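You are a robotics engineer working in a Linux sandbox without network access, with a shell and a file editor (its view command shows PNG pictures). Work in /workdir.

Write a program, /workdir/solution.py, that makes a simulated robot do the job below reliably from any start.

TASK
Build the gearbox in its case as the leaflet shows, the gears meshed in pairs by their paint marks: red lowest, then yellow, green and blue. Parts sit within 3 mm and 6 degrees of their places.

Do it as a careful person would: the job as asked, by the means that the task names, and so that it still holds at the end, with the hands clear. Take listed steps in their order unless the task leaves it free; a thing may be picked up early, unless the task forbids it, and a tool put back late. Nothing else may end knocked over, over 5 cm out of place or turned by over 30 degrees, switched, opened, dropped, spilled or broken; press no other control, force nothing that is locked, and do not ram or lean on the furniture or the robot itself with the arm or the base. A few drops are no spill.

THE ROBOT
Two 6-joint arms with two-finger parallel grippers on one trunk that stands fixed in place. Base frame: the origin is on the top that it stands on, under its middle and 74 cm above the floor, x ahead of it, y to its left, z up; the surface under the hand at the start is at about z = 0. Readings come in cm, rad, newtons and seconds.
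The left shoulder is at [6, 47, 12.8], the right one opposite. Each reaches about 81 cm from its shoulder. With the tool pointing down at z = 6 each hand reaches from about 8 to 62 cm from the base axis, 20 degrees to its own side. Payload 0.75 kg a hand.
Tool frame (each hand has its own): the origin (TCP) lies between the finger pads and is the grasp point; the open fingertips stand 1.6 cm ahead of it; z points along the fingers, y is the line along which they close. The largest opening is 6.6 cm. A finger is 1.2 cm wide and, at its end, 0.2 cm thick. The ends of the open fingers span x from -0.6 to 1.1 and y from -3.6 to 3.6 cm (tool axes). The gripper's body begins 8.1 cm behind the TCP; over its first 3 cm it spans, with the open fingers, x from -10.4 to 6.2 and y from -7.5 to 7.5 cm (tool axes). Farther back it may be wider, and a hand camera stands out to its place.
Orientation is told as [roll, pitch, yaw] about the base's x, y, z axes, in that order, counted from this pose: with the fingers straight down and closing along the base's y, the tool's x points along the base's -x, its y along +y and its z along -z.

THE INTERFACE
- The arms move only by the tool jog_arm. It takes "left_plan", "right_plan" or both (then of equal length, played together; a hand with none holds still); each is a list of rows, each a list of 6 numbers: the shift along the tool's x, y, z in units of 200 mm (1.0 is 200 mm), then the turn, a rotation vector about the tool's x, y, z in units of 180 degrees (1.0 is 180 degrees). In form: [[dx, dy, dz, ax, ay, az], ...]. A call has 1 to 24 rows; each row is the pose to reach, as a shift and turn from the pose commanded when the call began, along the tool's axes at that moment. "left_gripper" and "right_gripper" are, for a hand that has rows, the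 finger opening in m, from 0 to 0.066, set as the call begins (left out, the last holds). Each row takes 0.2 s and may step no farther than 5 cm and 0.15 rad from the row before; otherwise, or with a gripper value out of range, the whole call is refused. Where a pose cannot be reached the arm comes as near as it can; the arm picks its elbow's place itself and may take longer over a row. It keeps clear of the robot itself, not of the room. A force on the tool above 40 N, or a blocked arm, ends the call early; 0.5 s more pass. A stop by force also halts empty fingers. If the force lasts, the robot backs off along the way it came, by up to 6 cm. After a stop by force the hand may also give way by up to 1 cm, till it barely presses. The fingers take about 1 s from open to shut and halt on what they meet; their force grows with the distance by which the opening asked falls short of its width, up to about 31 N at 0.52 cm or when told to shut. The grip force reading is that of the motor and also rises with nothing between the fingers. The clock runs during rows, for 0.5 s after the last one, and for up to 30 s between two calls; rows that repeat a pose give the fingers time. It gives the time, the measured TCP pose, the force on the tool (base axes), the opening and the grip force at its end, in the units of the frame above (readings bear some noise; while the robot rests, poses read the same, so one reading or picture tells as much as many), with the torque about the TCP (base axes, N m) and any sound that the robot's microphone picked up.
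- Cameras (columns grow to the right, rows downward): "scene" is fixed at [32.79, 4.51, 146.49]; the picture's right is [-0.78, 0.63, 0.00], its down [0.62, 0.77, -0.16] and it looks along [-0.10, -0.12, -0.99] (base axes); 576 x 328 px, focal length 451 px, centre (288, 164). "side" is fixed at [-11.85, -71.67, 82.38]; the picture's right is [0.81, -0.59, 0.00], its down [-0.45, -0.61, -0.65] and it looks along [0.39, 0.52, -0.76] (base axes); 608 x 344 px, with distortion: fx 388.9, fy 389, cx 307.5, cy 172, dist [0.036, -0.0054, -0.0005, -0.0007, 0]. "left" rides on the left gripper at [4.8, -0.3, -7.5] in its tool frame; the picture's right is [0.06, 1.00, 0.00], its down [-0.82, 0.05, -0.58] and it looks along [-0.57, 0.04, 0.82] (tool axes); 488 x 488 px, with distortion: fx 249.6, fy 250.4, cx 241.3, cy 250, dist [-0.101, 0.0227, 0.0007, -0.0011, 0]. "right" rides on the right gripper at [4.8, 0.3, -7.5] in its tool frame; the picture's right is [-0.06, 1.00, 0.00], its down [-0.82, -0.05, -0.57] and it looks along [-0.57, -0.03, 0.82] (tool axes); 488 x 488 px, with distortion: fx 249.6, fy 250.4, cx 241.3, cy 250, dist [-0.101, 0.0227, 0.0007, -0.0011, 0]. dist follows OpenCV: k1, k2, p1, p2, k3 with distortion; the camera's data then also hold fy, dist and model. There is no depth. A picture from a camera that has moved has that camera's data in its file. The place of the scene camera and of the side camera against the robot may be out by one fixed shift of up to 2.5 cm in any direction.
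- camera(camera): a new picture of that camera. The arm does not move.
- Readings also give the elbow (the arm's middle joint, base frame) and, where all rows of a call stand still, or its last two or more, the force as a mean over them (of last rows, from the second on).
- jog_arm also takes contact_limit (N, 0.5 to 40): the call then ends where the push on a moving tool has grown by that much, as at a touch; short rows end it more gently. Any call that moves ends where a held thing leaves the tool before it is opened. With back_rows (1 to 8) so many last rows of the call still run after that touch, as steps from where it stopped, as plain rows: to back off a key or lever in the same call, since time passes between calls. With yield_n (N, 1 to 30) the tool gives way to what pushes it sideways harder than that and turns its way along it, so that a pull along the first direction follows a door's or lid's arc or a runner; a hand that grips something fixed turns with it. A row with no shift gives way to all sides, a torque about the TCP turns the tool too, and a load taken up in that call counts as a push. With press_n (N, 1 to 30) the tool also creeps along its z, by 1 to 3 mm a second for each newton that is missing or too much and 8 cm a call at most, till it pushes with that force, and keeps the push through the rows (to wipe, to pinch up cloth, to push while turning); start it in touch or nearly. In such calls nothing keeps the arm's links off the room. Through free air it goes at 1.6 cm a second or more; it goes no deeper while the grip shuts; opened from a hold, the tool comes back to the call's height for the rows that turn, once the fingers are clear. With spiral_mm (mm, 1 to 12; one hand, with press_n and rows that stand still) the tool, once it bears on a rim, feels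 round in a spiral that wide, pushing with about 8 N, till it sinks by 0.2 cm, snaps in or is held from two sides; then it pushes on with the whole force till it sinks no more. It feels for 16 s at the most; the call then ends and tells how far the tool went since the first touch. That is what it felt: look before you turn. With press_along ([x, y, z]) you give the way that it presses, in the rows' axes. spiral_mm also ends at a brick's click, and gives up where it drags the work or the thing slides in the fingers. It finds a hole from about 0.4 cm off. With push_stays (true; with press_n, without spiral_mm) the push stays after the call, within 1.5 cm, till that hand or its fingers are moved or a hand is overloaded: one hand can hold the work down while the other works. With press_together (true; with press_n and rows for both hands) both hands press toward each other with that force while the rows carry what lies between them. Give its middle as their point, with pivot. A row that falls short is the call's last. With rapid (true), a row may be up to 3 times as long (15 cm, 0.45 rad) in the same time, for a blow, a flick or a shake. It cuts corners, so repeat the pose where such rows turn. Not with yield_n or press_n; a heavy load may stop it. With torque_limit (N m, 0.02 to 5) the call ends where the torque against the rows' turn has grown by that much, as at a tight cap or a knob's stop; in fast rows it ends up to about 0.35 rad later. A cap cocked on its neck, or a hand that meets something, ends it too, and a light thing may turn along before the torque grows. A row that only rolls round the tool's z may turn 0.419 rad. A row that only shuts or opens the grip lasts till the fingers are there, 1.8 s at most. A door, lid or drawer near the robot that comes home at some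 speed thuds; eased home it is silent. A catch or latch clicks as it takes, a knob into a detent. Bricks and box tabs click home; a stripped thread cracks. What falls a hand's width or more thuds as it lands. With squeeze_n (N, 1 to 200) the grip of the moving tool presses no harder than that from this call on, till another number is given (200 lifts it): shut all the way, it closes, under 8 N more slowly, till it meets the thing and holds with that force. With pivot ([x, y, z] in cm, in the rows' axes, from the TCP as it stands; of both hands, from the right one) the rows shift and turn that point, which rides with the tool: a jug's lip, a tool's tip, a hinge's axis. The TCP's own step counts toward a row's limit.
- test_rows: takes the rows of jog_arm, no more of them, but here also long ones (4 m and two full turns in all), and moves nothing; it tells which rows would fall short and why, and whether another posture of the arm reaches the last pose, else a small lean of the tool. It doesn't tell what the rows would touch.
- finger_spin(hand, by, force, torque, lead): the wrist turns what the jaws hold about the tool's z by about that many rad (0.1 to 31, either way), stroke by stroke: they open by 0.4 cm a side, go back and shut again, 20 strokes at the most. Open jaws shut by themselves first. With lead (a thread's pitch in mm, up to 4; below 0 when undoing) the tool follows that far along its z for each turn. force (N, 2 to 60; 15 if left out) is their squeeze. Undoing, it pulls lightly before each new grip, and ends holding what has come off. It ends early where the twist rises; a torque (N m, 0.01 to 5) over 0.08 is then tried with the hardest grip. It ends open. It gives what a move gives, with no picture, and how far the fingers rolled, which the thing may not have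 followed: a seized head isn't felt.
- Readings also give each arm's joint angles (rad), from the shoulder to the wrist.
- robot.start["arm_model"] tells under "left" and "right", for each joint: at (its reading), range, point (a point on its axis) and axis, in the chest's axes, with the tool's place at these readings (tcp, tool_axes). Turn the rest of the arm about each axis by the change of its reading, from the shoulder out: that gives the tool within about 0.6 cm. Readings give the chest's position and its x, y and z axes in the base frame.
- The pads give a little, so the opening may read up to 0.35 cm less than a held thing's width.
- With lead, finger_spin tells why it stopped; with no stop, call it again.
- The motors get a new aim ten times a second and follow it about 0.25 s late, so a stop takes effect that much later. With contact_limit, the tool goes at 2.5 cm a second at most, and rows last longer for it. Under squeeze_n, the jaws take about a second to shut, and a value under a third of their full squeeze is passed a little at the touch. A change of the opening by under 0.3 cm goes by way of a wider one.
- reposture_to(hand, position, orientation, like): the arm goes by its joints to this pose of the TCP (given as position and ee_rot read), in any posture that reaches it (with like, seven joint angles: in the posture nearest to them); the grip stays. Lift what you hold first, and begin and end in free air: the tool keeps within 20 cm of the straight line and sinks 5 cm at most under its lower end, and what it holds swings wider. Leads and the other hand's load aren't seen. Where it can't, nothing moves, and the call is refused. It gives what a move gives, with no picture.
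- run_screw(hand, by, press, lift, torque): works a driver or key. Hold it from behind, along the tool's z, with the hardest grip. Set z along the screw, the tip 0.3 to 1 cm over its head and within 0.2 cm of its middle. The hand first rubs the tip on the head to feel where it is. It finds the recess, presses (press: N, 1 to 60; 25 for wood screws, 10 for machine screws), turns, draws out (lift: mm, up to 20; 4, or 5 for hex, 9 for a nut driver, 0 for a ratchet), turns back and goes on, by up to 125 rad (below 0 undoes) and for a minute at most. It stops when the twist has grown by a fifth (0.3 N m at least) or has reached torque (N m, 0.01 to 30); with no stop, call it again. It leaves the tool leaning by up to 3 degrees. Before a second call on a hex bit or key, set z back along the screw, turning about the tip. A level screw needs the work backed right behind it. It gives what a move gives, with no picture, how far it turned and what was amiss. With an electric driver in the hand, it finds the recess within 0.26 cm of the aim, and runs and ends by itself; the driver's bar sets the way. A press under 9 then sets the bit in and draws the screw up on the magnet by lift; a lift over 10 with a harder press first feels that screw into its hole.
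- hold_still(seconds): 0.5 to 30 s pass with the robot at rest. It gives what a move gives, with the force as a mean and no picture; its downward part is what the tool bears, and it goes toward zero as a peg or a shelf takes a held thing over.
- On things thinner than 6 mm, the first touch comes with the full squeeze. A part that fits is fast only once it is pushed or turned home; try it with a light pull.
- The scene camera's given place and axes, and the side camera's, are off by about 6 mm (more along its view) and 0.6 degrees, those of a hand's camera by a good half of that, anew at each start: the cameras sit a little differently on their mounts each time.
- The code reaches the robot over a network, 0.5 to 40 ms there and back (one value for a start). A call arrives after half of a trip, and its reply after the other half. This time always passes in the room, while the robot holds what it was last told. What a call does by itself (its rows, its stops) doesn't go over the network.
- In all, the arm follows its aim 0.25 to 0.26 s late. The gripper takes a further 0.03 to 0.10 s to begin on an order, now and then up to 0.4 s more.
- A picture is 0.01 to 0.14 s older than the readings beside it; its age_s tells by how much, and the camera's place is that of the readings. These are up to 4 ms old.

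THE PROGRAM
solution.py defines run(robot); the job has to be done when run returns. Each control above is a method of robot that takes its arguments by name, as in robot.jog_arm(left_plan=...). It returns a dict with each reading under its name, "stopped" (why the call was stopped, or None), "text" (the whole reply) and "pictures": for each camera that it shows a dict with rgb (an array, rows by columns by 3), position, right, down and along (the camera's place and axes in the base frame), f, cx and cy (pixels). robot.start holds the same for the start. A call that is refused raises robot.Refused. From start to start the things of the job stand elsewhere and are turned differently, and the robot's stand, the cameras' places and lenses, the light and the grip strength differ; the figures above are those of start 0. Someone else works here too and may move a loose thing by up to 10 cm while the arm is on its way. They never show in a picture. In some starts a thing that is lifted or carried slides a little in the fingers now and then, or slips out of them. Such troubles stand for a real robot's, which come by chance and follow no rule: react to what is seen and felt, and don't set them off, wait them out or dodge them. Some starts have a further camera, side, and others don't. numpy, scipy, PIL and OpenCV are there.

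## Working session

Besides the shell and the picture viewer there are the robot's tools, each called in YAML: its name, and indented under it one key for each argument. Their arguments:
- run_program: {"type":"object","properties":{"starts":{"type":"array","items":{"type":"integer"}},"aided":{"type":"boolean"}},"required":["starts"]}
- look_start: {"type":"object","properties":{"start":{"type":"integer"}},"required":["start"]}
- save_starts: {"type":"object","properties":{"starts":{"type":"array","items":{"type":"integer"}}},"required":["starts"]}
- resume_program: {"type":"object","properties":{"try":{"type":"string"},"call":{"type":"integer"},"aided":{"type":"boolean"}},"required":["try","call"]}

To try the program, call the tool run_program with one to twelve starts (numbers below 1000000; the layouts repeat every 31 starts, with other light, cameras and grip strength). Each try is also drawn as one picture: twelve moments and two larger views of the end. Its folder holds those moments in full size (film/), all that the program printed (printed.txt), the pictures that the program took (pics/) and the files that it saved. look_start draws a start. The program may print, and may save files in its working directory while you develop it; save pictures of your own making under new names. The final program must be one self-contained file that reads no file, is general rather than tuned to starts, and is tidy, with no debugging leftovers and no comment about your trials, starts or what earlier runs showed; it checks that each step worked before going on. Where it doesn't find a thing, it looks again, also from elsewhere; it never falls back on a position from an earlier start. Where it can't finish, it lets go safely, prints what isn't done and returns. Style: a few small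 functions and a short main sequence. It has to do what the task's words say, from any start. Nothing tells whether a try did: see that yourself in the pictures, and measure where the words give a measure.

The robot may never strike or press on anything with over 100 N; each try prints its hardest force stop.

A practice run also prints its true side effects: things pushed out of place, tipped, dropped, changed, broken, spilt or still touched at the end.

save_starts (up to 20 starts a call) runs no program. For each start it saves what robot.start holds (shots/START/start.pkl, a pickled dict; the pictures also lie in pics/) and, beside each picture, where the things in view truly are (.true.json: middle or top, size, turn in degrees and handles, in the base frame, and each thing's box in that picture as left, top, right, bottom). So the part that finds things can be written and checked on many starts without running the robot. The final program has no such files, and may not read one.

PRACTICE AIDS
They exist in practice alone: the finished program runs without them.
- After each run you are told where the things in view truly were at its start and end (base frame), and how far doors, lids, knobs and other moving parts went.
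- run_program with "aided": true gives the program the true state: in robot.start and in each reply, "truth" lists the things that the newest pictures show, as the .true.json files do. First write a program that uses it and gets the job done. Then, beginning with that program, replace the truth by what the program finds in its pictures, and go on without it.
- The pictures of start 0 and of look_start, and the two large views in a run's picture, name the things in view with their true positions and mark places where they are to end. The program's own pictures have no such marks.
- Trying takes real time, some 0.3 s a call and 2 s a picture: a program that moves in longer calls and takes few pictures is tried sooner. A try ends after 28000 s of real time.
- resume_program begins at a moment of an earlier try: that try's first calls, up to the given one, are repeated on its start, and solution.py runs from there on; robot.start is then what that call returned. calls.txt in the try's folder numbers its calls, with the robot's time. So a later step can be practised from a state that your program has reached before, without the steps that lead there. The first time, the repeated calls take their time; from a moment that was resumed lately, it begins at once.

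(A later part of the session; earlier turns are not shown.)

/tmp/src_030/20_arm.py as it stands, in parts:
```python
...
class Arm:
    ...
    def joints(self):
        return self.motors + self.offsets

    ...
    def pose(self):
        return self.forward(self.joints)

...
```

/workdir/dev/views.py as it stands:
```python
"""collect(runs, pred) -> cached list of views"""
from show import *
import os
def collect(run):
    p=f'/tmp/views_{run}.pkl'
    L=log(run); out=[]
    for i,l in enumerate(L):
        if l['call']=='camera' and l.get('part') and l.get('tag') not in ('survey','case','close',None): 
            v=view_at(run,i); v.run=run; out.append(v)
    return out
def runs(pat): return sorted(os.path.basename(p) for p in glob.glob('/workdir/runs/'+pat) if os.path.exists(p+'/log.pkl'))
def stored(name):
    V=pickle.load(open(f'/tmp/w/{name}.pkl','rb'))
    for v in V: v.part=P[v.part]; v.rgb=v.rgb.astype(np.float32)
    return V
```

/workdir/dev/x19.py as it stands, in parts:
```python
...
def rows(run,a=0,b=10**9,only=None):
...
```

```bash
cd /workdir/dev; cat > x25.py <<'EOF'
from x19 import *
res=[]
for run in runs('022*')+runs('027*')+runs('030*'):
    seq={}
    try:
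      for i,s,part,bel,tru,tilt,f,A in rows(run):
        if part in S.SHAFTS or part is S.DRUM:
            q=seq.setdefault(part.name,[[]])
            if q[-1] and i>q[-1][-1][0]+1: q.append([])
            q[-1].append((i,bel,tru,tilt,A.joints[2],np.arcsin(A.pose[2,0]),f))
    except Exception as e: print(run,e)
    for k,q in seq.items():
        a=q[0]; res.append((k[0],run,a[len(a)//2][4],a[0][5],len(a),a[-1][2][2]<0.5,a))
pickle.dump(res,open('/tmp/w/tall.pkl','wb'))
for kind in('io','s'):
    print(kind,' '.join(f"{e:.2f}/{l:.1f}/{n}{'' if ok else '!!'+run[1:3]+'_'+run[-2:]}" for k,run,e,l,n,ok,a in sorted(res,key=lambda r:r[2]) if k in kind))
EOF
python3 x25.py
```

```text
io 0.73/-0.6/9!!30_58 0.85/-0.3/10 0.85/-0.3/9!!22_37 0.88/-0.3/12 0.88/-0.3/10 0.89/-0.3/17!!30_51 0.90/-0.6/14 0.91/-0.6/15 0.92/-0.3/10 0.92/-0.6/14 0.92/-0.3/10 0.93/-0.3/11 0.93/-0.3/9 0.94/-0.3/9 0.95/-0.3/12 0.96/-0.3/10 0.97/-0.3/9 0.97/-0.3/14 0.97/-0.3/12 0.98/-0.3/11 0.98/-0.3/11 0.98/-0.3/12 1.00/-0.4/13 1.00/-0.3/14 1.01/-0.4/10 1.02/-0.3/11 1.02/-0.3/11 1.02/-0.5/14 1.03/-0.4/10 1.04/-0.4/10 1.04/-0.4/11 1.05/-0.1/11 1.06/-0.4/11 1.06/-0.4/10 1.07/-0.2/13 1.08/-0.3/10 1.11/-0.2/14 1.11/-0.3/11 1.11/-0.4/11 1.14/-0.4/9!!27_54 1.16/-0.1/11 1.17/-0.1/13 1.18/-0.1/12 1.19/-0.2/13 1.20/-0.2/12 1.20/-0.2/12 1.21/-0.2/11 1.22/-0.2/11 1.22/-0.2/14 1.22/-0.1/11 1.23/-0.2/10 1.24/-0.2/10 1.24/-0.2/11 1.25/-0.2/11 1.26/-0.2/9 1.26/-0.1/10 1.28/-0.2/9 1.29/-0.2/9!!22_37 1.31/-0.2/14 1.32/-0.1/12 1.33/-0.1/12 1.35/-0.1/13 1.45/-0.1/12 1.71/-0.1/12
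s 0.58/-0.5/1!!27_53 0.62/-0.4/11!!27_51 0.68/0.7/15 0.70/0.5/44 0.70/-0.5/13 0.70/0.5/10 0.75/-0.1/12 0.76/0.8/9 0.76/0.0/15 0.77/-0.3/10 0.78/-0.5/9!!27_54 0.78/-0.1/10 0.78/0.9/12 0.79/-0.6/12!!22_35 0.80/-0.5/10 0.80/0.8/13 0.83/0.9/12 0.83/-0.1/10 0.84/1.0/1!!27_55 0.84/-0.1/10 0.85/0.0/12 0.85/0.1/11 0.85/-0.5/11 0.86/0.0/11 0.90/1.0/14!!30_86 1.08/-0.3/9 1.08/-0.3/10 1.14/0.1/9
```

```bash
cd /workdir/dev; ls; wc -l src/*.py; cat src/10_geometry.py src/20_arm.py
```

```text
att.py
blk.sh
build.sh
cache.py
cal_005.pkl
calls.py
cases.pkl
chk1.py
chk2.py
chk3.py
common.py
cover.py
d1.py
d2.py
det.py
dith.py
dry.py
ed.py
errfit.py
evalfind.py
fake.py
feas.py
jf2.py
jf3.py
jfit.py
kin.py
lay.py
lib0.py
lib1.py
meas.py
mont.py
offcal.py
offl.py
resume.py
sfm.py
sfm_005.pkl
show.py
slide.py
sol.py
spy.py
src
states.pkl
states.py
store.py
surveys.py
t.py
t2.py
tagged.py
tr.py
views.py
wrap.py
x1.py
x10.py
x11.py
x12.py
x13.py
x14.py
x15.py
x16.py
x17.py
x18.py
x19.py
x2.py
x20.py
x21.py
x22.py
x23.py
x24.py
x25.py
x3.py
x4.py
x5.py
x6.py
x7.py
x8.py
x9.py
x_base.py
x_cal.py
x_dither.py
x_fit.py
x_sink.py
x_survey.py
  108 src/10_geometry.py
  142 src/20_arm.py
  132 src/30_view.py
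   83 src/40_case.py
  146 src/45_faces.py
  193 src/50_parts.py
  140 src/60_plan.py
  205 src/70_bench.py
  243 src/80_work.py
 1392 total
"""Builds the gearbox in its case with two arms and their hand cameras.

Lengths are in cm and angles in rad; poses are 4 x 4 matrices in the base frame.
"""
import itertools
from contextlib import suppress
from dataclasses import dataclass

import cv2
import numpy as np
from scipy.optimize import linear_sum_assignment
from scipy.spatial.transform import Rotation


class Trouble(Exception):
    """A step did not work."""


# ---------------------------------------------------------------- geometry

X, Y, Z = np.eye(3)
inv, norm = np.linalg.inv, np.linalg.norm
chance = np.random.default_rng(0)


def turn(axis, angle):
    """Turn about x, y or z (0, 1, 2); an array of angles gives an array of poses."""
    i, j = (axis + 1) % 3, (axis + 2) % 3
    pose = np.tile(np.eye(4), np.shape(angle) + (1, 1))
    pose[..., i, i] = pose[..., j, j] = np.cos(angle)
    pose[..., j, i], pose[..., i, j] = np.sin(angle), -np.sin(angle)
    return pose


def shift(by):
    pose = np.tile(np.eye(4), np.shape(by)[:-1] + (1, 1))
    pose[..., :3, 3] = by
    return pose


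def flat(x, y, yaw=0.0, z=0.0):
    return shift([x, y, z]) @ turn(2, yaw)


def twist(vector):
    """The pose of a shift and a rotation vector."""
    pose = shift(vector[..., :3])
    pose[..., :3, :3] = Rotation.from_rotvec(vector[..., 3:]).as_matrix()
    return pose


def between(a, b):
    """The shift and rotation vector that lead from pose a to pose b, in a's axes."""
    step = inv(a) @ b
    return np.concatenate([step[..., :3, 3], Rotation.from_matrix(step[..., :3, :3]).as_rotvec()], -1)


def apply(pose, points):
    moved = np.atleast_2d(points) @ np.swapaxes(pose[..., :3, :3], -1, -2) + pose[..., None, :3, 3]
    return moved[..., 0, :] if np.ndim(points) == 1 else moved


def unit(vector):
    return vector / norm(vector)


def heading(vector):
    return np.arctan2(vector[1], vector[0])


def lies(pose):
    return pose[2, 2] < 0.3


def wrap(angle, period=2 * np.pi):
    return (angle + period / 2) % period - period / 2


def spokes(count):
    angles = np.arange(count) * 2 * np.pi / count
    return np.c_[np.cos(angles), np.sin(angles), np.zeros(count)]


def square(centre, half, cell):
    steps = np.arange(-half, half, cell)
    return centre + steps[:, None, None] * X + steps[None, :, None] * Y


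def circle(centre, radius, count, facing=1):
    """An outline: rows of a point and the normal there, facing outward (1) or inward (-1)."""
    return np.c_[centre + radius * spokes(count), facing * spokes(count)]


def placed(pose, outline):
    return np.c_[apply(pose, outline[:, :3]), outline[:, 3:] @ pose[:3, :3].T]


def robust_fit(misfit, guess, scale, rounds=6):
    """Least squares in which errors well beyond the scale count for little."""
    values = np.array(guess, float)
    for _ in range(rounds):
        errors = misfit(values)
        slopes = np.array([misfit(values + step) - errors for step in 1e-3 * np.eye(len(values))]) / 1e-3
        weighted = slopes / (1 + errors ** 2 / max(scale, 2 * np.median(np.abs(errors))) ** 2)
        values -= np.linalg.lstsq(weighted @ slopes.T, weighted @ errors, rcond=None)[0]
    return values


# ---------------------------------------------------------------- arms

UPPER_ARM, FOREARM, HAND, ELBOW_CRANK = 30.585, 30.0, 19.97, 0.19596
JOINT_LOW = np.array([-3.0, -1.6, 0.55, -2.9, 0.25, -2.9])
JOINT_HIGH = np.array([3.0, 1.15, 2.95, 2.9, 2.12, 2.9])
ROW_UNITS = np.repeat([20.0, np.pi], 3)
PINCH = np.array([0.25, 0, 1.1])


def hand(yaw, lean):
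    """The tool pointing down, turned by yaw and leaning toward its own camera's side."""
    return turn(2, yaw) @ turn(1, np.pi + lean)


class Arm:
    """One arm. Joints and poses are the true ones: the readings plus calibrated offsets."""

    def __init__(self, robot, side):
        self.robot, self.side = robot, side
        model, chest = robot.start["arm_model"][side], np.array(robot.start["chest position"])
        self.shoulder = chest + model["point"][1]
        self.signs = np.where([1, 0, 0, 1, 0, 1], np.sign(model["axis"][0][2]), 1)
        tool = shift(chest + model["tcp"])
        tool[:3, :3] = np.transpose(model["tool_axes"])
        self.mount = twist(between(tool, camera_pose(robot.start["pictures"][side])))
        self.offsets, self.mount_error = np.zeros((2, 6))
        self.sag = np.array([0, -0.01, -0.012, 0, 0, 0])
        self.white = np.ones(3, np.float32)
        self.part = self.held = None
        self.read(robot.start)
        drooping = self.forward(self.motors + self.sag)
        self.aim = self.inverse(shift(drooping[:3, 3]) @ hand(heading(-drooping[:3, 0]), 0.0))

    def forward(self, q):
        q = np.moveaxis(q, -1, 0)
        return (shift(self.shoulder) @ turn(2, q[0]) @ turn(1, q[1] + ELBOW_CRANK) @ shift(UPPER_ARM * Z)
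                @ turn(1, q[2] - ELBOW_CRANK) @ shift(FOREARM * Z)
                @ turn(2, q[3]) @ turn(1, q[4]) @ turn(2, q[5]) @ shift(HAND * Z))

    def inverse(self, pose):
        x, y, z = np.moveaxis(pose[..., :3, 3] - HAND * pose[..., :3, 2] - self.shoulder, -1, 0)
        cosine = (x * x + y * y + z * z - UPPER_ARM ** 2 - FOREARM ** 2) / (2 * UPPER_ARM * FOREARM)
        bend, waist = np.arccos(np.clip(cosine, -1, 1)), np.arctan2(y, x)
        upper = np.arctan2(np.hypot(x, y), z) - np.arctan2(FOREARM * np.sin(bend), UPPER_ARM + FOREARM * np.cos(bend))
        wrist = turn(1, -upper - bend) @ turn(2, -waist) @ pose
        return np.stack([waist, upper - ELBOW_CRANK, bend + ELBOW_CRANK, np.arctan2(wrist[..., 1, 2], wrist[..., 0, 2]),
                         np.arccos(np.clip(wrist[..., 2, 2], -1, 1)), np.arctan2(wrist[..., 2, 1], -wrist[..., 2, 0])], -1)

    def slack(self, pose):
        """How far the tightest joint is from its end at these poses; negative out of reach."""
        q = self.inverse(pose)
        return np.minimum(q - JOINT_LOW, JOINT_HIGH - q).min(-1)

    def rates(self, q, point):
        """How a point that rides with the tool moves with each joint."""
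        moved = self.forward(np.vstack([q, q + 1e-5 * np.eye(6)])) @ np.r_[point, 1]
        return (moved[1:] - moved[0])[:, :3].T / 1e-5

    def read(self, reply):
        """Takes in a reply; the tool's position is told more finely than the joints and refines them."""
        q = np.delete(reply[self.side + "_joint angles"], 2) * self.signs
        rest = reply[self.side + "_position"] - self.forward(q)[:3, 3]
        self.motors = q + np.linalg.pinv(self.rates(q, np.zeros(3))) @ rest
        self.width = reply[self.side + "_width"]

    @property
    def joints(self):
        return self.motors + self.offsets

    @property
    def pose(self):
        return self.forward(self.joints)

    @property
    def load(self):
        """The pose of the part in the fingers."""
        return self.pose @ self.held

    def send(self, aims, **options):
        """Plays joint aims as rows."""
        for first in range(0, len(aims), 24):
            batch = np.array(aims[first:first + 24])
            rows = between(self.forward(self.aim), self.forward(batch)) / ROW_UNITS
            try:
                reply = self.robot.jog_arm(**{self.side + "_plan": rows.tolist()}, **options)
            except self.robot.Refused as refusal:
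                raise Trouble(f"a move was refused ({refusal})") from refusal
            self.read(reply)
            stopped = reply["stopped"] or ("out of reach" if "out of reach" in reply["text"] else None)
            self.aim = self.motors if stopped else batch[-1]
            if stopped:
                self.part = None if "left the tool" in stopped else self.part
                raise Trouble(f"the {self.side} arm was stopped ({stopped})")

    def follow(self, path):
        self.send(path - self.offsets + self.sag)

    def relax(self):
        """Aims at where the arm is, so that it no longer presses on anything."""
        self.follow(self.joints[None])

    def line(self, goal, step=1.5):
        way = between(self.pose, goal)
        count = int(max(norm(way[:3]) / step, norm(way[3:]) / 0.06)) + 1
        self.follow(self.inverse(self.pose @ twist(np.linspace(0, way, count + 1)[1:])))

    def stir(self, aim, width=0.5, swing=0.0):
        """Moves the aim while circling and twisting ever less, which frees the joints of their friction."""
        share = np.arange(1, 9) / 8
        circling = width * np.minimum(2 - 2 * share, 1) * np.exp(8j * np.pi / 3 * share)
        poses = self.forward(self.aim + np.minimum(2 * share, 1)[:, None] * (aim - self.aim))
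        centres = shift(apply(poses, PINCH))
        moves = shift(np.c_[circling.real, circling.imag, 0 * share]) @ turn(2, swing * np.sin(2 * np.pi * share))
        self.send(self.inverse(centres @ moves @ inv(centres) @ poses))

    def nudge(self, step, width, swing=0.0):
        self.stir(self.inverse(shift(step) @ self.forward(self.aim + self.offsets)) - self.offsets, width, swing)

    def settle(self, goal, within, point=PINCH):
        """Stirs the tool to the goal till a point of it is in place or is borne, and so learns the arm's sag."""
        if self.slack(goal) < -0.08:
            raise Trouble(f"the {self.side} hand does not reach")
        self.line(shift(0.3 * Z) @ goal)
        sag, borne = self.sag, 0
        for _ in range(5):
            self.stir(self.inverse(goal) - self.offsets + sag)
            sag = sag + 0.7 * (np.clip(self.aim - self.motors, -0.04, 0.04) - sag)
            error = apply(self.pose, point) - apply(goal, point)
            borne += error[2] > 0.3
            if borne == 3:
                return self.relax()
            if norm(error / within) < 1:
                break
        self.sag = sag

    def grip(self, width):
        self.send([self.aim], **{self.side + "_gripper": float(np.clip(width / 100, 0, 0.066))})

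    def look(self):
        return View(self.robot.camera(camera=self.side)["pictures"][self.side], self)
```

```bash
cd /workdir/dev; cat src/50_parts.py src/60_plan.py
```

```text
# ---------------------------------------------------------------- the parts

@dataclass
class Holder:
    """What a part is laid out on: how far it lifts the part, the room it takes, and its faces in the part's frame."""
    lift: float
    solids: list
    faces: list


@dataclass(eq=False)
class Part:
    """A part. Its frame has the origin in the middle of its foot, and z up."""
    name: str
    axis: tuple         # where it belongs in the case
    radius: float       # where the fingers take it
    height: float
    pinch: float        # how far above its foot they take it
    entry: float        # the height of its foot where it meets its pocket or shaft
    seat: float         # the height of its foot when it is home
    faces: list         # what locates it
    traits: list = ()   # what tells it from its like
    period: float = 0   # the turn after which it looks the same; 0 if it is round
    holder: Holder = None
    solids: list = None  # the upright cylinders it is made of: x, y, top and radius
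    grips: list = None   # where it may be taken: x, y and the hand's yaw
    flank: list = ()     # how it looks when it lies on its side
    sure: float = 0.4    # the likeness at which it counts as seen

    def __post_init__(self):
        self.solids = np.array(self.solids or [(0, 0, self.height, self.radius)])
        self.grips = np.array(self.grips or [(0, 0, yaw) for yaw in YAWS])
        self.badge, self.tries = [*self.traits, *self.faces][0], 30 + 10 * int(self.period) ** 2

    def points(self):
        return np.vstack([[x, y, z] + radius * np.vstack([spokes(8), spokes(4) / 3]) for x, y, top, radius in self.solids
                          for z in np.arange(0, top, 2.5)])


YAWS = np.radians(np.arange(-180, 180, 10))
BLOCK = Holder(0.4, [(0, 0, 2.6, 4.3)], [slab("yellow", 7, 6, shift(2.6 * Z), 0.9)])
BLOCK_BLOB = ring("yellow", -9, 3.7, 2.6, margin=1.2)
REST = Holder(1.4, [(0, 0, -1.0, 3.0), (0, -1.5, 1.0, 0.7), (0, 1.5, 1.0, 0.7)],
              [slab("blue", 4.6, 4.6, shift(-1.1 * Z), 0.6, 0.5), ridge()])
LEAFLET_SLOPE = np.pi / 3
LEAFLET = slab("light", 30, 42, shift(0.5 * Z) @ turn(1, -LEAFLET_SLOPE) @ shift(15 * X), 2.5)
PLATE_BORES = np.array([DRUM_AXIS, INPUT_AXIS, OUTPUT_AXIS]) - DRUM_AXIS
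PLATE_MIDDLE = np.array([-4.1, -0.5])


def bearing(name, axis, radius, seal):
    return Part(name + " ball bearing", axis, radius, 1.1, 1.2, BOSS_TOP, POCKET_FLOOR, [ring("red", *seal, 1.1)])


def shaft(name, axis, radius, length, steel):
    body = shade(scatter(0, 0.3, np.linspace(7, length - 1, 30), 30)[0], scatter(2, 2.5, 2.6, 30)[0], steel)
    return Part(name + " shaft", axis, radius, length, length - 2.5, 5.2, 1.8,
                [rim("plain", radius - 0.13, length, sign=-1)], [body], np.pi, BLOCK, sure=0.58)


def gear(colour, level, on, count, paint, steel):
    radius = (count + 1.5) / 10
    body = shade(scatter(1.4, radius - 0.3, 1.4, 30)[0], scatter(radius + 0.7, radius + 1, 0, 30)[0], steel)
    return Part(f"{colour} marked {on.name.split()[0]} gear", on.axis, radius, 1.4, 0.8, on.seat + on.height, 5.2 + 1.7 * level,
                [rim(colour, paint, 1.7)], [ring(colour, paint, 1.25, 1.66), teeth(radius, count, 1.5), body],
                2 * np.pi / count)


def washer(name, on, inner, outer):
    return Part(name + " shaft washer", on.axis, outer, 0.2, 0.8, on.seat + on.height, 12.0,
                [ring("yellow", inner, outer, 0.15)], [], np.pi, REST)


BEARINGS = [bearing("small", INPUT_AXIS, 1.75, (1.08, 1.43)), bearing("large", OUTPUT_AXIS, 2.0, (1.175, 1.67))]
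SHAFTS = [shaft("input", INPUT_AXIS, 0.75, 13.2, 1), shaft("output", OUTPUT_AXIS, 0.85, 12.0, -1)]
GEAR_PAIRS = [[gear(colour, level, SHAFTS[0], 16 + 3 * level, 0.895, 1), gear(colour, level, SHAFTS[1], 28 - 3 * level, 0.96, -1)]
              for level, colour in enumerate(HUES)]
WASHERS = [washer("small", SHAFTS[0], 0.755, 1.375), washer("large", SHAFTS[1], 0.855, 1.47)]
DRUM_DISC, DRUM_SKIN, DRUM_TIP = rim("light", 1.6, 8.9, 0.2), drum_skin(0.8), rim("plain", 0.4, 10.2, 0.15, -1, 0.3)
DRUM = Part("selector drum", DRUM_AXIS, 1.9, 10.2, 7.3, BOSS_TOP, 3.1, [DRUM_DISC, DRUM_SKIN, DRUM_TIP],
            [ring("light", 0.6, 1.55, 8.9, 0.35, sign=-1)], np.pi, solids=[(0, 0, 8.9, 1.9), (0, 0, 10.2, 0.6)],
            flank=[DRUM_SKIN, drum_skin(-0.1)], sure=0.45)
END_FOR_END = shift(10.5 * Z) @ turn(0, np.pi)
BUSH_SIZES = list(zip(PLATE_BORES, (0.92, 1.07, 1.17)))
BUSHES = [ring("yellow", outer - 0.36, outer, 0.85, centre=hole) for hole, outer in BUSH_SIZES]
BUSH_RIMS = [rim("yellow", outer, 0.85, sign=-1, centre=hole) for hole, outer in BUSH_SIZES]
PLATE = Part("bearing plate", DRUM_AXIS, 1.53, 0.9, 0.65, 15.0, 12.2, [joined(BUSHES), joined(BUSH_RIMS)], BUSHES,
             sure=0.45, period=2 * np.pi, solids=[(x, y, 0.9, 1.7) for x, y in PLATE_BORES],
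             grips=[(*hole, heading(hole - PLATE_MIDDLE) + flip + off)
                    for hole in PLATE_BORES for flip in (0, np.pi) for off in (-0.15, 0, 0.15)])
EMPTY_BLOCKS = [Part("empty block", None, 0, 2.6, 0, 0, 0, [ring("light", -1, 0.55, 2.6, 0.7, sign=-1)], [], np.pi, BLOCK, sure=0.8)
                for _ in range(3)]
STEPS = [BEARINGS, SHAFTS, *GEAR_PAIRS, WASHERS, [DRUM], [PLATE]]
PARTS = [part for number, step in enumerate(STEPS) for part in (step[::-1] if number % 2 else step)]


def groups(places, apart):
    """For each place, the number of the first place that lies near it."""
    places = np.reshape(places, (-1, 3))
    return np.array([np.argmax(norm((places - place)[:, :2], axis=1) < apart) for place in places], int)


def appraise(view, part, place, reach):
    """How well the part, as it is laid out, fits near this place; and its pose."""
    faces = [*part.faces, *part.traits, *(part.holder.faces if part.holder else [])]
    return best_pose([view], faces, shift(place), [reach * X, reach * Y], [part.period / 2 * Z], tries=part.tries)


def witnesses(views, points):
    """The four nearest views that show these points."""
    showing = [view for view in views if view.shows(points) > 0.9]
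    return sorted(showing, key=lambda view: norm((view.pose[:3, 3] - points[0]) * [1.5, 1.5, 1]))[:4]


def finds_laid_out(views, part):
    """The likeness and pose of the part at each place where the views may show it as it is laid out."""
    face, reach = (BLOCK_BLOB, 1.2) if part.holder is BLOCK else (part.badge, 0.4)
    lift = part.holder.lift if part.holder else 0
    places = np.vstack([face.candidates(view, np.r_[view.tool[:2, 3], lift], 24) for view in views])
    group = groups(places, 2)
    for place in (np.median(places[group == k], 0) for k in set(group)):
        fits = [appraise(view, part, place, reach) for view in witnesses(views, place + part.height * Z + 1.5 * spokes(12))]
        if fits:
            yield np.mean(sorted(score for score, _ in fits)[-3:]), max(fits, key=lambda fit: fit[0])[1]


def finds_tumbled(views, part, centre):
    """The likeness and pose of the part wherever round centre it may rest on something, level or aslant."""
    faces, badge = [*part.faces, *part.traits], part.badge.points[0, 2] * Z
    for view, lift in itertools.product(views, (1, 4, 7, 10)):
        for place in part.badge.candidates(view, np.r_[centre[:2], lift], 17):
            showing = witnesses(views, place + badge + 1.5 * spokes(12))
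            if len(showing) < 2:
                continue
            shifts = [1.7 * unit(place + badge - view.pose[:3, 3]), 0.15 * X, 0.15 * Y]
            likeness, pose = best_pose(showing, [part.badge], shift(place), shifts, [0.7 * X, 0.7 * Y], place + badge)
            mark = apply(pose, badge)
            for guess, tilt in ((shift(mark - badge), 0), (pose, 0.15)) if likeness > 0.5 else ():
                turns = [part.period / 2 * guess[:3, 2], tilt * X, tilt * Y]
                likeness, found = best_pose(showing, faces, guess, [0.05 * X, 0.05 * Y, 0.2 * Z], turns, mark, 60 + part.tries)
                yield likeness - 0.1 * tilt, found


def finds_lying(views, part, place):
    """The likeness and pose of the part, if it lay on its side at this place."""
    centre = np.r_[place[:2], part.radius]
    showing = witnesses(views, centre + 3 * spokes(12))
    for yaw in np.arange(4) * np.pi / 4 if showing else ():
        pose = shift(centre) @ turn(2, yaw) @ turn(1, np.pi / 2) @ shift(-part.height / 2 * Z)
        yield best_pose(showing, part.flank, pose, [3.5 * X, 3.5 * Y], [0.5 * Z, 1.6 * pose[:3, 2]], centre, tries=500)


def find_parts(views, parts):
    """Gives each part the pose at the place that suits it best, no place twice."""
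    finds = [(row, *find) for row, part in enumerate(parts) for find in finds_laid_out(views, part) if find[0] > part.sure - 0.1]
    finds.sort(key=lambda find: find[1])
    merits, found = np.zeros((len(parts), len(finds))), {}
    for (row, likeness, pose), spot in zip(finds, groups([pose[:3, 3] for *_, pose in finds], 3)):
        merits[row, spot], found[row, spot] = likeness - parts[row].sure + 0.1, pose
    return {parts[pair[0]]: found[pair] for pair in zip(*linear_sum_assignment(-merits)) if pair in found}


def find_part(views, part, place, home, others):
    """The likeness and pose of the part near a place, however it lies there; the other parts' places are known."""
    finds = list(finds_laid_out(views, part) if part in SHAFTS else finds_tumbled(views, part, place))
    finds += finds_lying(views, part, place) if part.flank else []
    taken = np.vstack([apply(pose, other.solids[:, :3]) for other, pose in others.items()])
    finds = [find for find in finds if norm(taken - apply(find[1], part.height * Z), axis=1).min() > 1 + part.height / 6]
    showing = witnesses(views, apply(home, part.faces[0].points))
    if len(showing) > 1:
        finds.append(best_pose(showing, part.faces[:1], home, [0.2 * X, 0.2 * Y]))
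    return max(finds, key=lambda find: find[0], default=(0, None))


def strays(views, obstacles):
    """The places on the table where something shows that is none of the known obstacles."""
    layers = []
    for view in views:
        image, places = view.from_above(np.array([55, 0, 2]), 62, 0.25)
        light = np.log(image @ GREY + 15)
        light[norm(places - view.pose[:3, 3], axis=2) > 55] = np.nan
        layers.append(blur((light - blur(light, 2)) ** 2, 4)[::3, ::3])
    contrast, places = np.sort(layers, 0)[1], places[::3, ::3]
    free = gaps(shift(places - 2 * Z), np.zeros((1, 3)), obstacles)[..., 1:].min(-1) > 1
    return places[peaks(contrast * (free & (places[..., 0] > 2)), 0, 5, 4)]


def find_leaflet(views, case):
    frame = case @ shift(20 * X)
    showing = sorted(views, key=lambda view: -view.shows(apply(frame, LEAFLET.points)))[:16]
    return best_pose(showing, [LEAFLET], frame, [9 * case[:3, 0], 20 * case[:3, 1]], [0.35 * Z], tries=250)[1]

# ---------------------------------------------------------------- planning

LEANS = np.arange(-9, 10) * 0.1


def post(arm, inward, radius, height, lean=0.0):
    """A pose round the arm's own shoulder, inward being the bearing toward the other arm."""
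    bearing = -inward * np.sign(arm.shoulder[1])
    return flat(*arm.shoulder[:2], bearing) @ shift([radius, 0, height]) @ hand(0.0, lean)


def hand_points(width):
    """Points over the outside of the hand at this opening, in the tool's frame."""
    points = []
    for back in (0, 0.6, 1.4, 2.4, 3.6, 4.5, 5.3, 6.1, 7.0):
        half, thick = min(0.5 + 0.5 * back, 3.0), min(0.2 + 0.56 * back, 3.0)
        points += [(max(0.25 - 0.05 * back, 0) + x * half, side * (width / 2 + y * thick), 1.6 - back)
                   for x in (-1, 0, 1) for y in (0.1, 1) for side in (1, -1)]
    for x0, x1, half, z in ((-3.4, 2.6, 7.7, -8.1), (3.9, 6.3, 1.3, -6.9), (-10.6, -6, 2.3, -9.4)):
        points += itertools.product(np.linspace(x0, x1, int(x1 - x0) + 1), np.linspace(-half, half, int(2 * half) + 1), [z])
    return np.vstack([points] + [4 * spokes(16) - back * Z for back in (13, 16, 19, 22)])


def column(place, radius, top, hollow=-np.inf):
    """An obstacle (a function that tells how far points are from it): an upright cylinder or tube."""
    def gap(x, y, z):
        away = np.sqrt((x - float(place[0])) ** 2 + (y - float(place[1])) ** 2)
        return np.maximum(np.maximum(hollow - away, away - float(radius)), z - float(top))
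    return gap


def columns(pose, solids):
    tops = apply(pose, np.array(solids)[:, :3])
    return [column(top, radius, top[2]) for top, (*_, radius) in zip(tops, solids)]


def wall(case):
    """The case's wall as an obstacle."""
    corners = apply(case, np.c_[RIM, RIM[:, 0]]) - case[:3, 3]
    bearings, radii = heading(corners.T), norm(RIM, axis=1)

    def gap(x, y, z):
        x, y = x - float(case[0, 3]), y - float(case[1, 3])
        beside = np.sqrt(x * x + y * y) - np.interp(np.arctan2(y, x), bearings, radii, period=2 * np.pi)
        return np.maximum(np.abs(beside) - 0.45, z - RIM_TOP)
    return gap


def tent(pose):
    """The leaflet, folded like a tent, as an obstacle."""
    def gap(x, y, z):
        ahead, aside = (a * x + b * y + c for a, b, _, c in inv(pose)[:2].tolist())
        slope = (np.abs(ahead - 15) - 15.6) * float(np.sin(LEAFLET_SLOPE)) + z * float(np.cos(LEAFLET_SLOPE))
        return np.maximum(np.maximum(slope, z - 27), np.abs(aside) - 21.4)
    return gap


def gaps(poses, points, obstacles):
    """For each pose, how far the nearest of the tool's points is from the table and from each obstacle."""
    x, y, z = np.moveaxis(apply(poses, points), -1, 0).astype(np.float32, "C")
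    return np.stack([z.min(-1)] + [gap(x, y, z).min(-1) for gap in obstacles], -1)


def pose_costs(arm, poses, points, obstacles, least=0.0, lift=0.0):
    """How cramped each pose is; infinite where the hand cannot reach it and rise from it, or does more than graze."""
    slack = np.minimum(arm.slack(poses), arm.slack(shift(lift * Z) @ poses))
    cost = np.full(slack.shape, np.inf)
    room = gaps(poses[slack > 0], points, obstacles) - least
    nearness = 2 * np.exp(-2 * np.abs(room[:, 1:])).sum(-1) - 40 * np.minimum(room, 0).sum(-1)
    cost[slack > 0] = np.where(room.min(-1) > -0.35, nearness, np.inf)
    return cost + np.exp(-8 * np.abs(slack))


def cheapest(cost):
    return np.unravel_index(np.argmin(cost), cost.shape)


def joint_path(arm, stations, step):
    """Rows along straight joint moves through the stations."""
    path = []
    for a, b in zip(stations, stations[1:]):
        poses = arm.forward(np.linspace(a, b, 11))
        moves = between(poses[:-1], poses[1:])
        count = int(10 * max(norm(moves[:, :3], axis=1).max() / step, norm(moves[:, 3:], axis=1).max() / 0.11)) + 1
        path += list(np.linspace(a, b, count + 1)[1:]) + [b]


def raised(arm, pose, by):
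    """A pose that much higher, drawn in toward the shoulder as far as the reach demands."""
    inward = (arm.shoulder - pose[:3, 3]) * [1, 1, 0]
    poses = shift(by * Z + np.linspace(0, 0.4, 21)[:, None] * inward) @ pose
    return poses[np.argmax(np.minimum(arm.slack(poses), -0.04))]


def rise(arm, by):
    """Takes the hand straight up."""
    heights = np.linspace(0, by, int(by) + 2)[1:]
    arm.follow(arm.inverse(np.array([raised(arm, arm.pose, height) for height in heights])))


def travel(arm, goal, obstacles):
    """Goes to the goal by the lowest way that keeps clear of the obstacles."""
    carried = [apply(arm.held, arm.part.points() - droop * arm.load[2, :3]) for droop in (0, 1.5) if arm.part]
    points = np.vstack([hand_points(arm.width), *carried])
    ends = np.array([arm.pose, goal])
    needed = np.minimum(gaps(ends, points, obstacles).min(0) - 0.15, 1.5)
    best = (-np.inf, None)
    rises = sorted(itertools.product((0, 3, 6, 10, 15, 21), repeat=2), key=sum)
    for detour, heights in itertools.product((0, 0.3, 0.5, 0.7), rises):
        ways = [raised(arm, flat(*chance.normal(0, detour * by, 2)) @ end, by) for end, by in zip(ends, heights) if by]
        stations = [arm.pose, *ways, goal]
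        path = joint_path(arm, arm.inverse(np.array(stations)), 2.5 if arm.part else 3.3)
        spare = np.min(gaps(arm.forward(np.vstack([path, (path[1:] + path[:-1]) / 2])), points, obstacles) - needed)
        if spare > best[0] and all(arm.slack(way) > -0.05 for way in ways):
            best = spare, path
        if best[0] >= 0:
            break
    if best[0] < -0.7:
        raise Trouble("there is no clear way for the arm")
    arm.follow(best[1])


def viewpoint(arm, target, distance, obstacles, yaw=None, spread=0.0):
    """A clear pose from which the hand's camera looks down on the target, about that far off and at that yaw."""
    yaw = heading(target - arm.shoulder) if yaw is None else yaw
    yaws, leans, rays, extras = np.meshgrid(yaw + np.arange(-5, 6) * 0.3, np.arange(-3, 4) * 0.2,
                                            (0.15, 0.3, 0.5), (0, 3, 7, 12, 20), indexing="ij")
    sight = np.stack([-np.sin(rays), 0 * rays, np.cos(rays)], -1)
    poses = shift(target) @ hand(yaws, leans) @ shift(-arm.mount[:3, 3] - (distance + extras)[..., None] * sight)
    cost = 2 * (rays - leans) ** 2 + 0.7 * np.abs(yaws - yaw) + 0.08 * extras + spread * rays + 0.7 * np.abs(leans)
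    cost[arm.slack(poses) < 0.02] = np.inf
    for batch in np.array_split(np.argsort(cost, axis=None), 20):
        options = poses.reshape(-1, 4, 4)[batch]
        total = cost.flat[batch] + pose_costs(arm, options, hand_points(6.6), obstacles, least=1.5)
        if np.isfinite(total.min()):
            return options[total.argmin()]
    raise Trouble("there is no place to look from")
```

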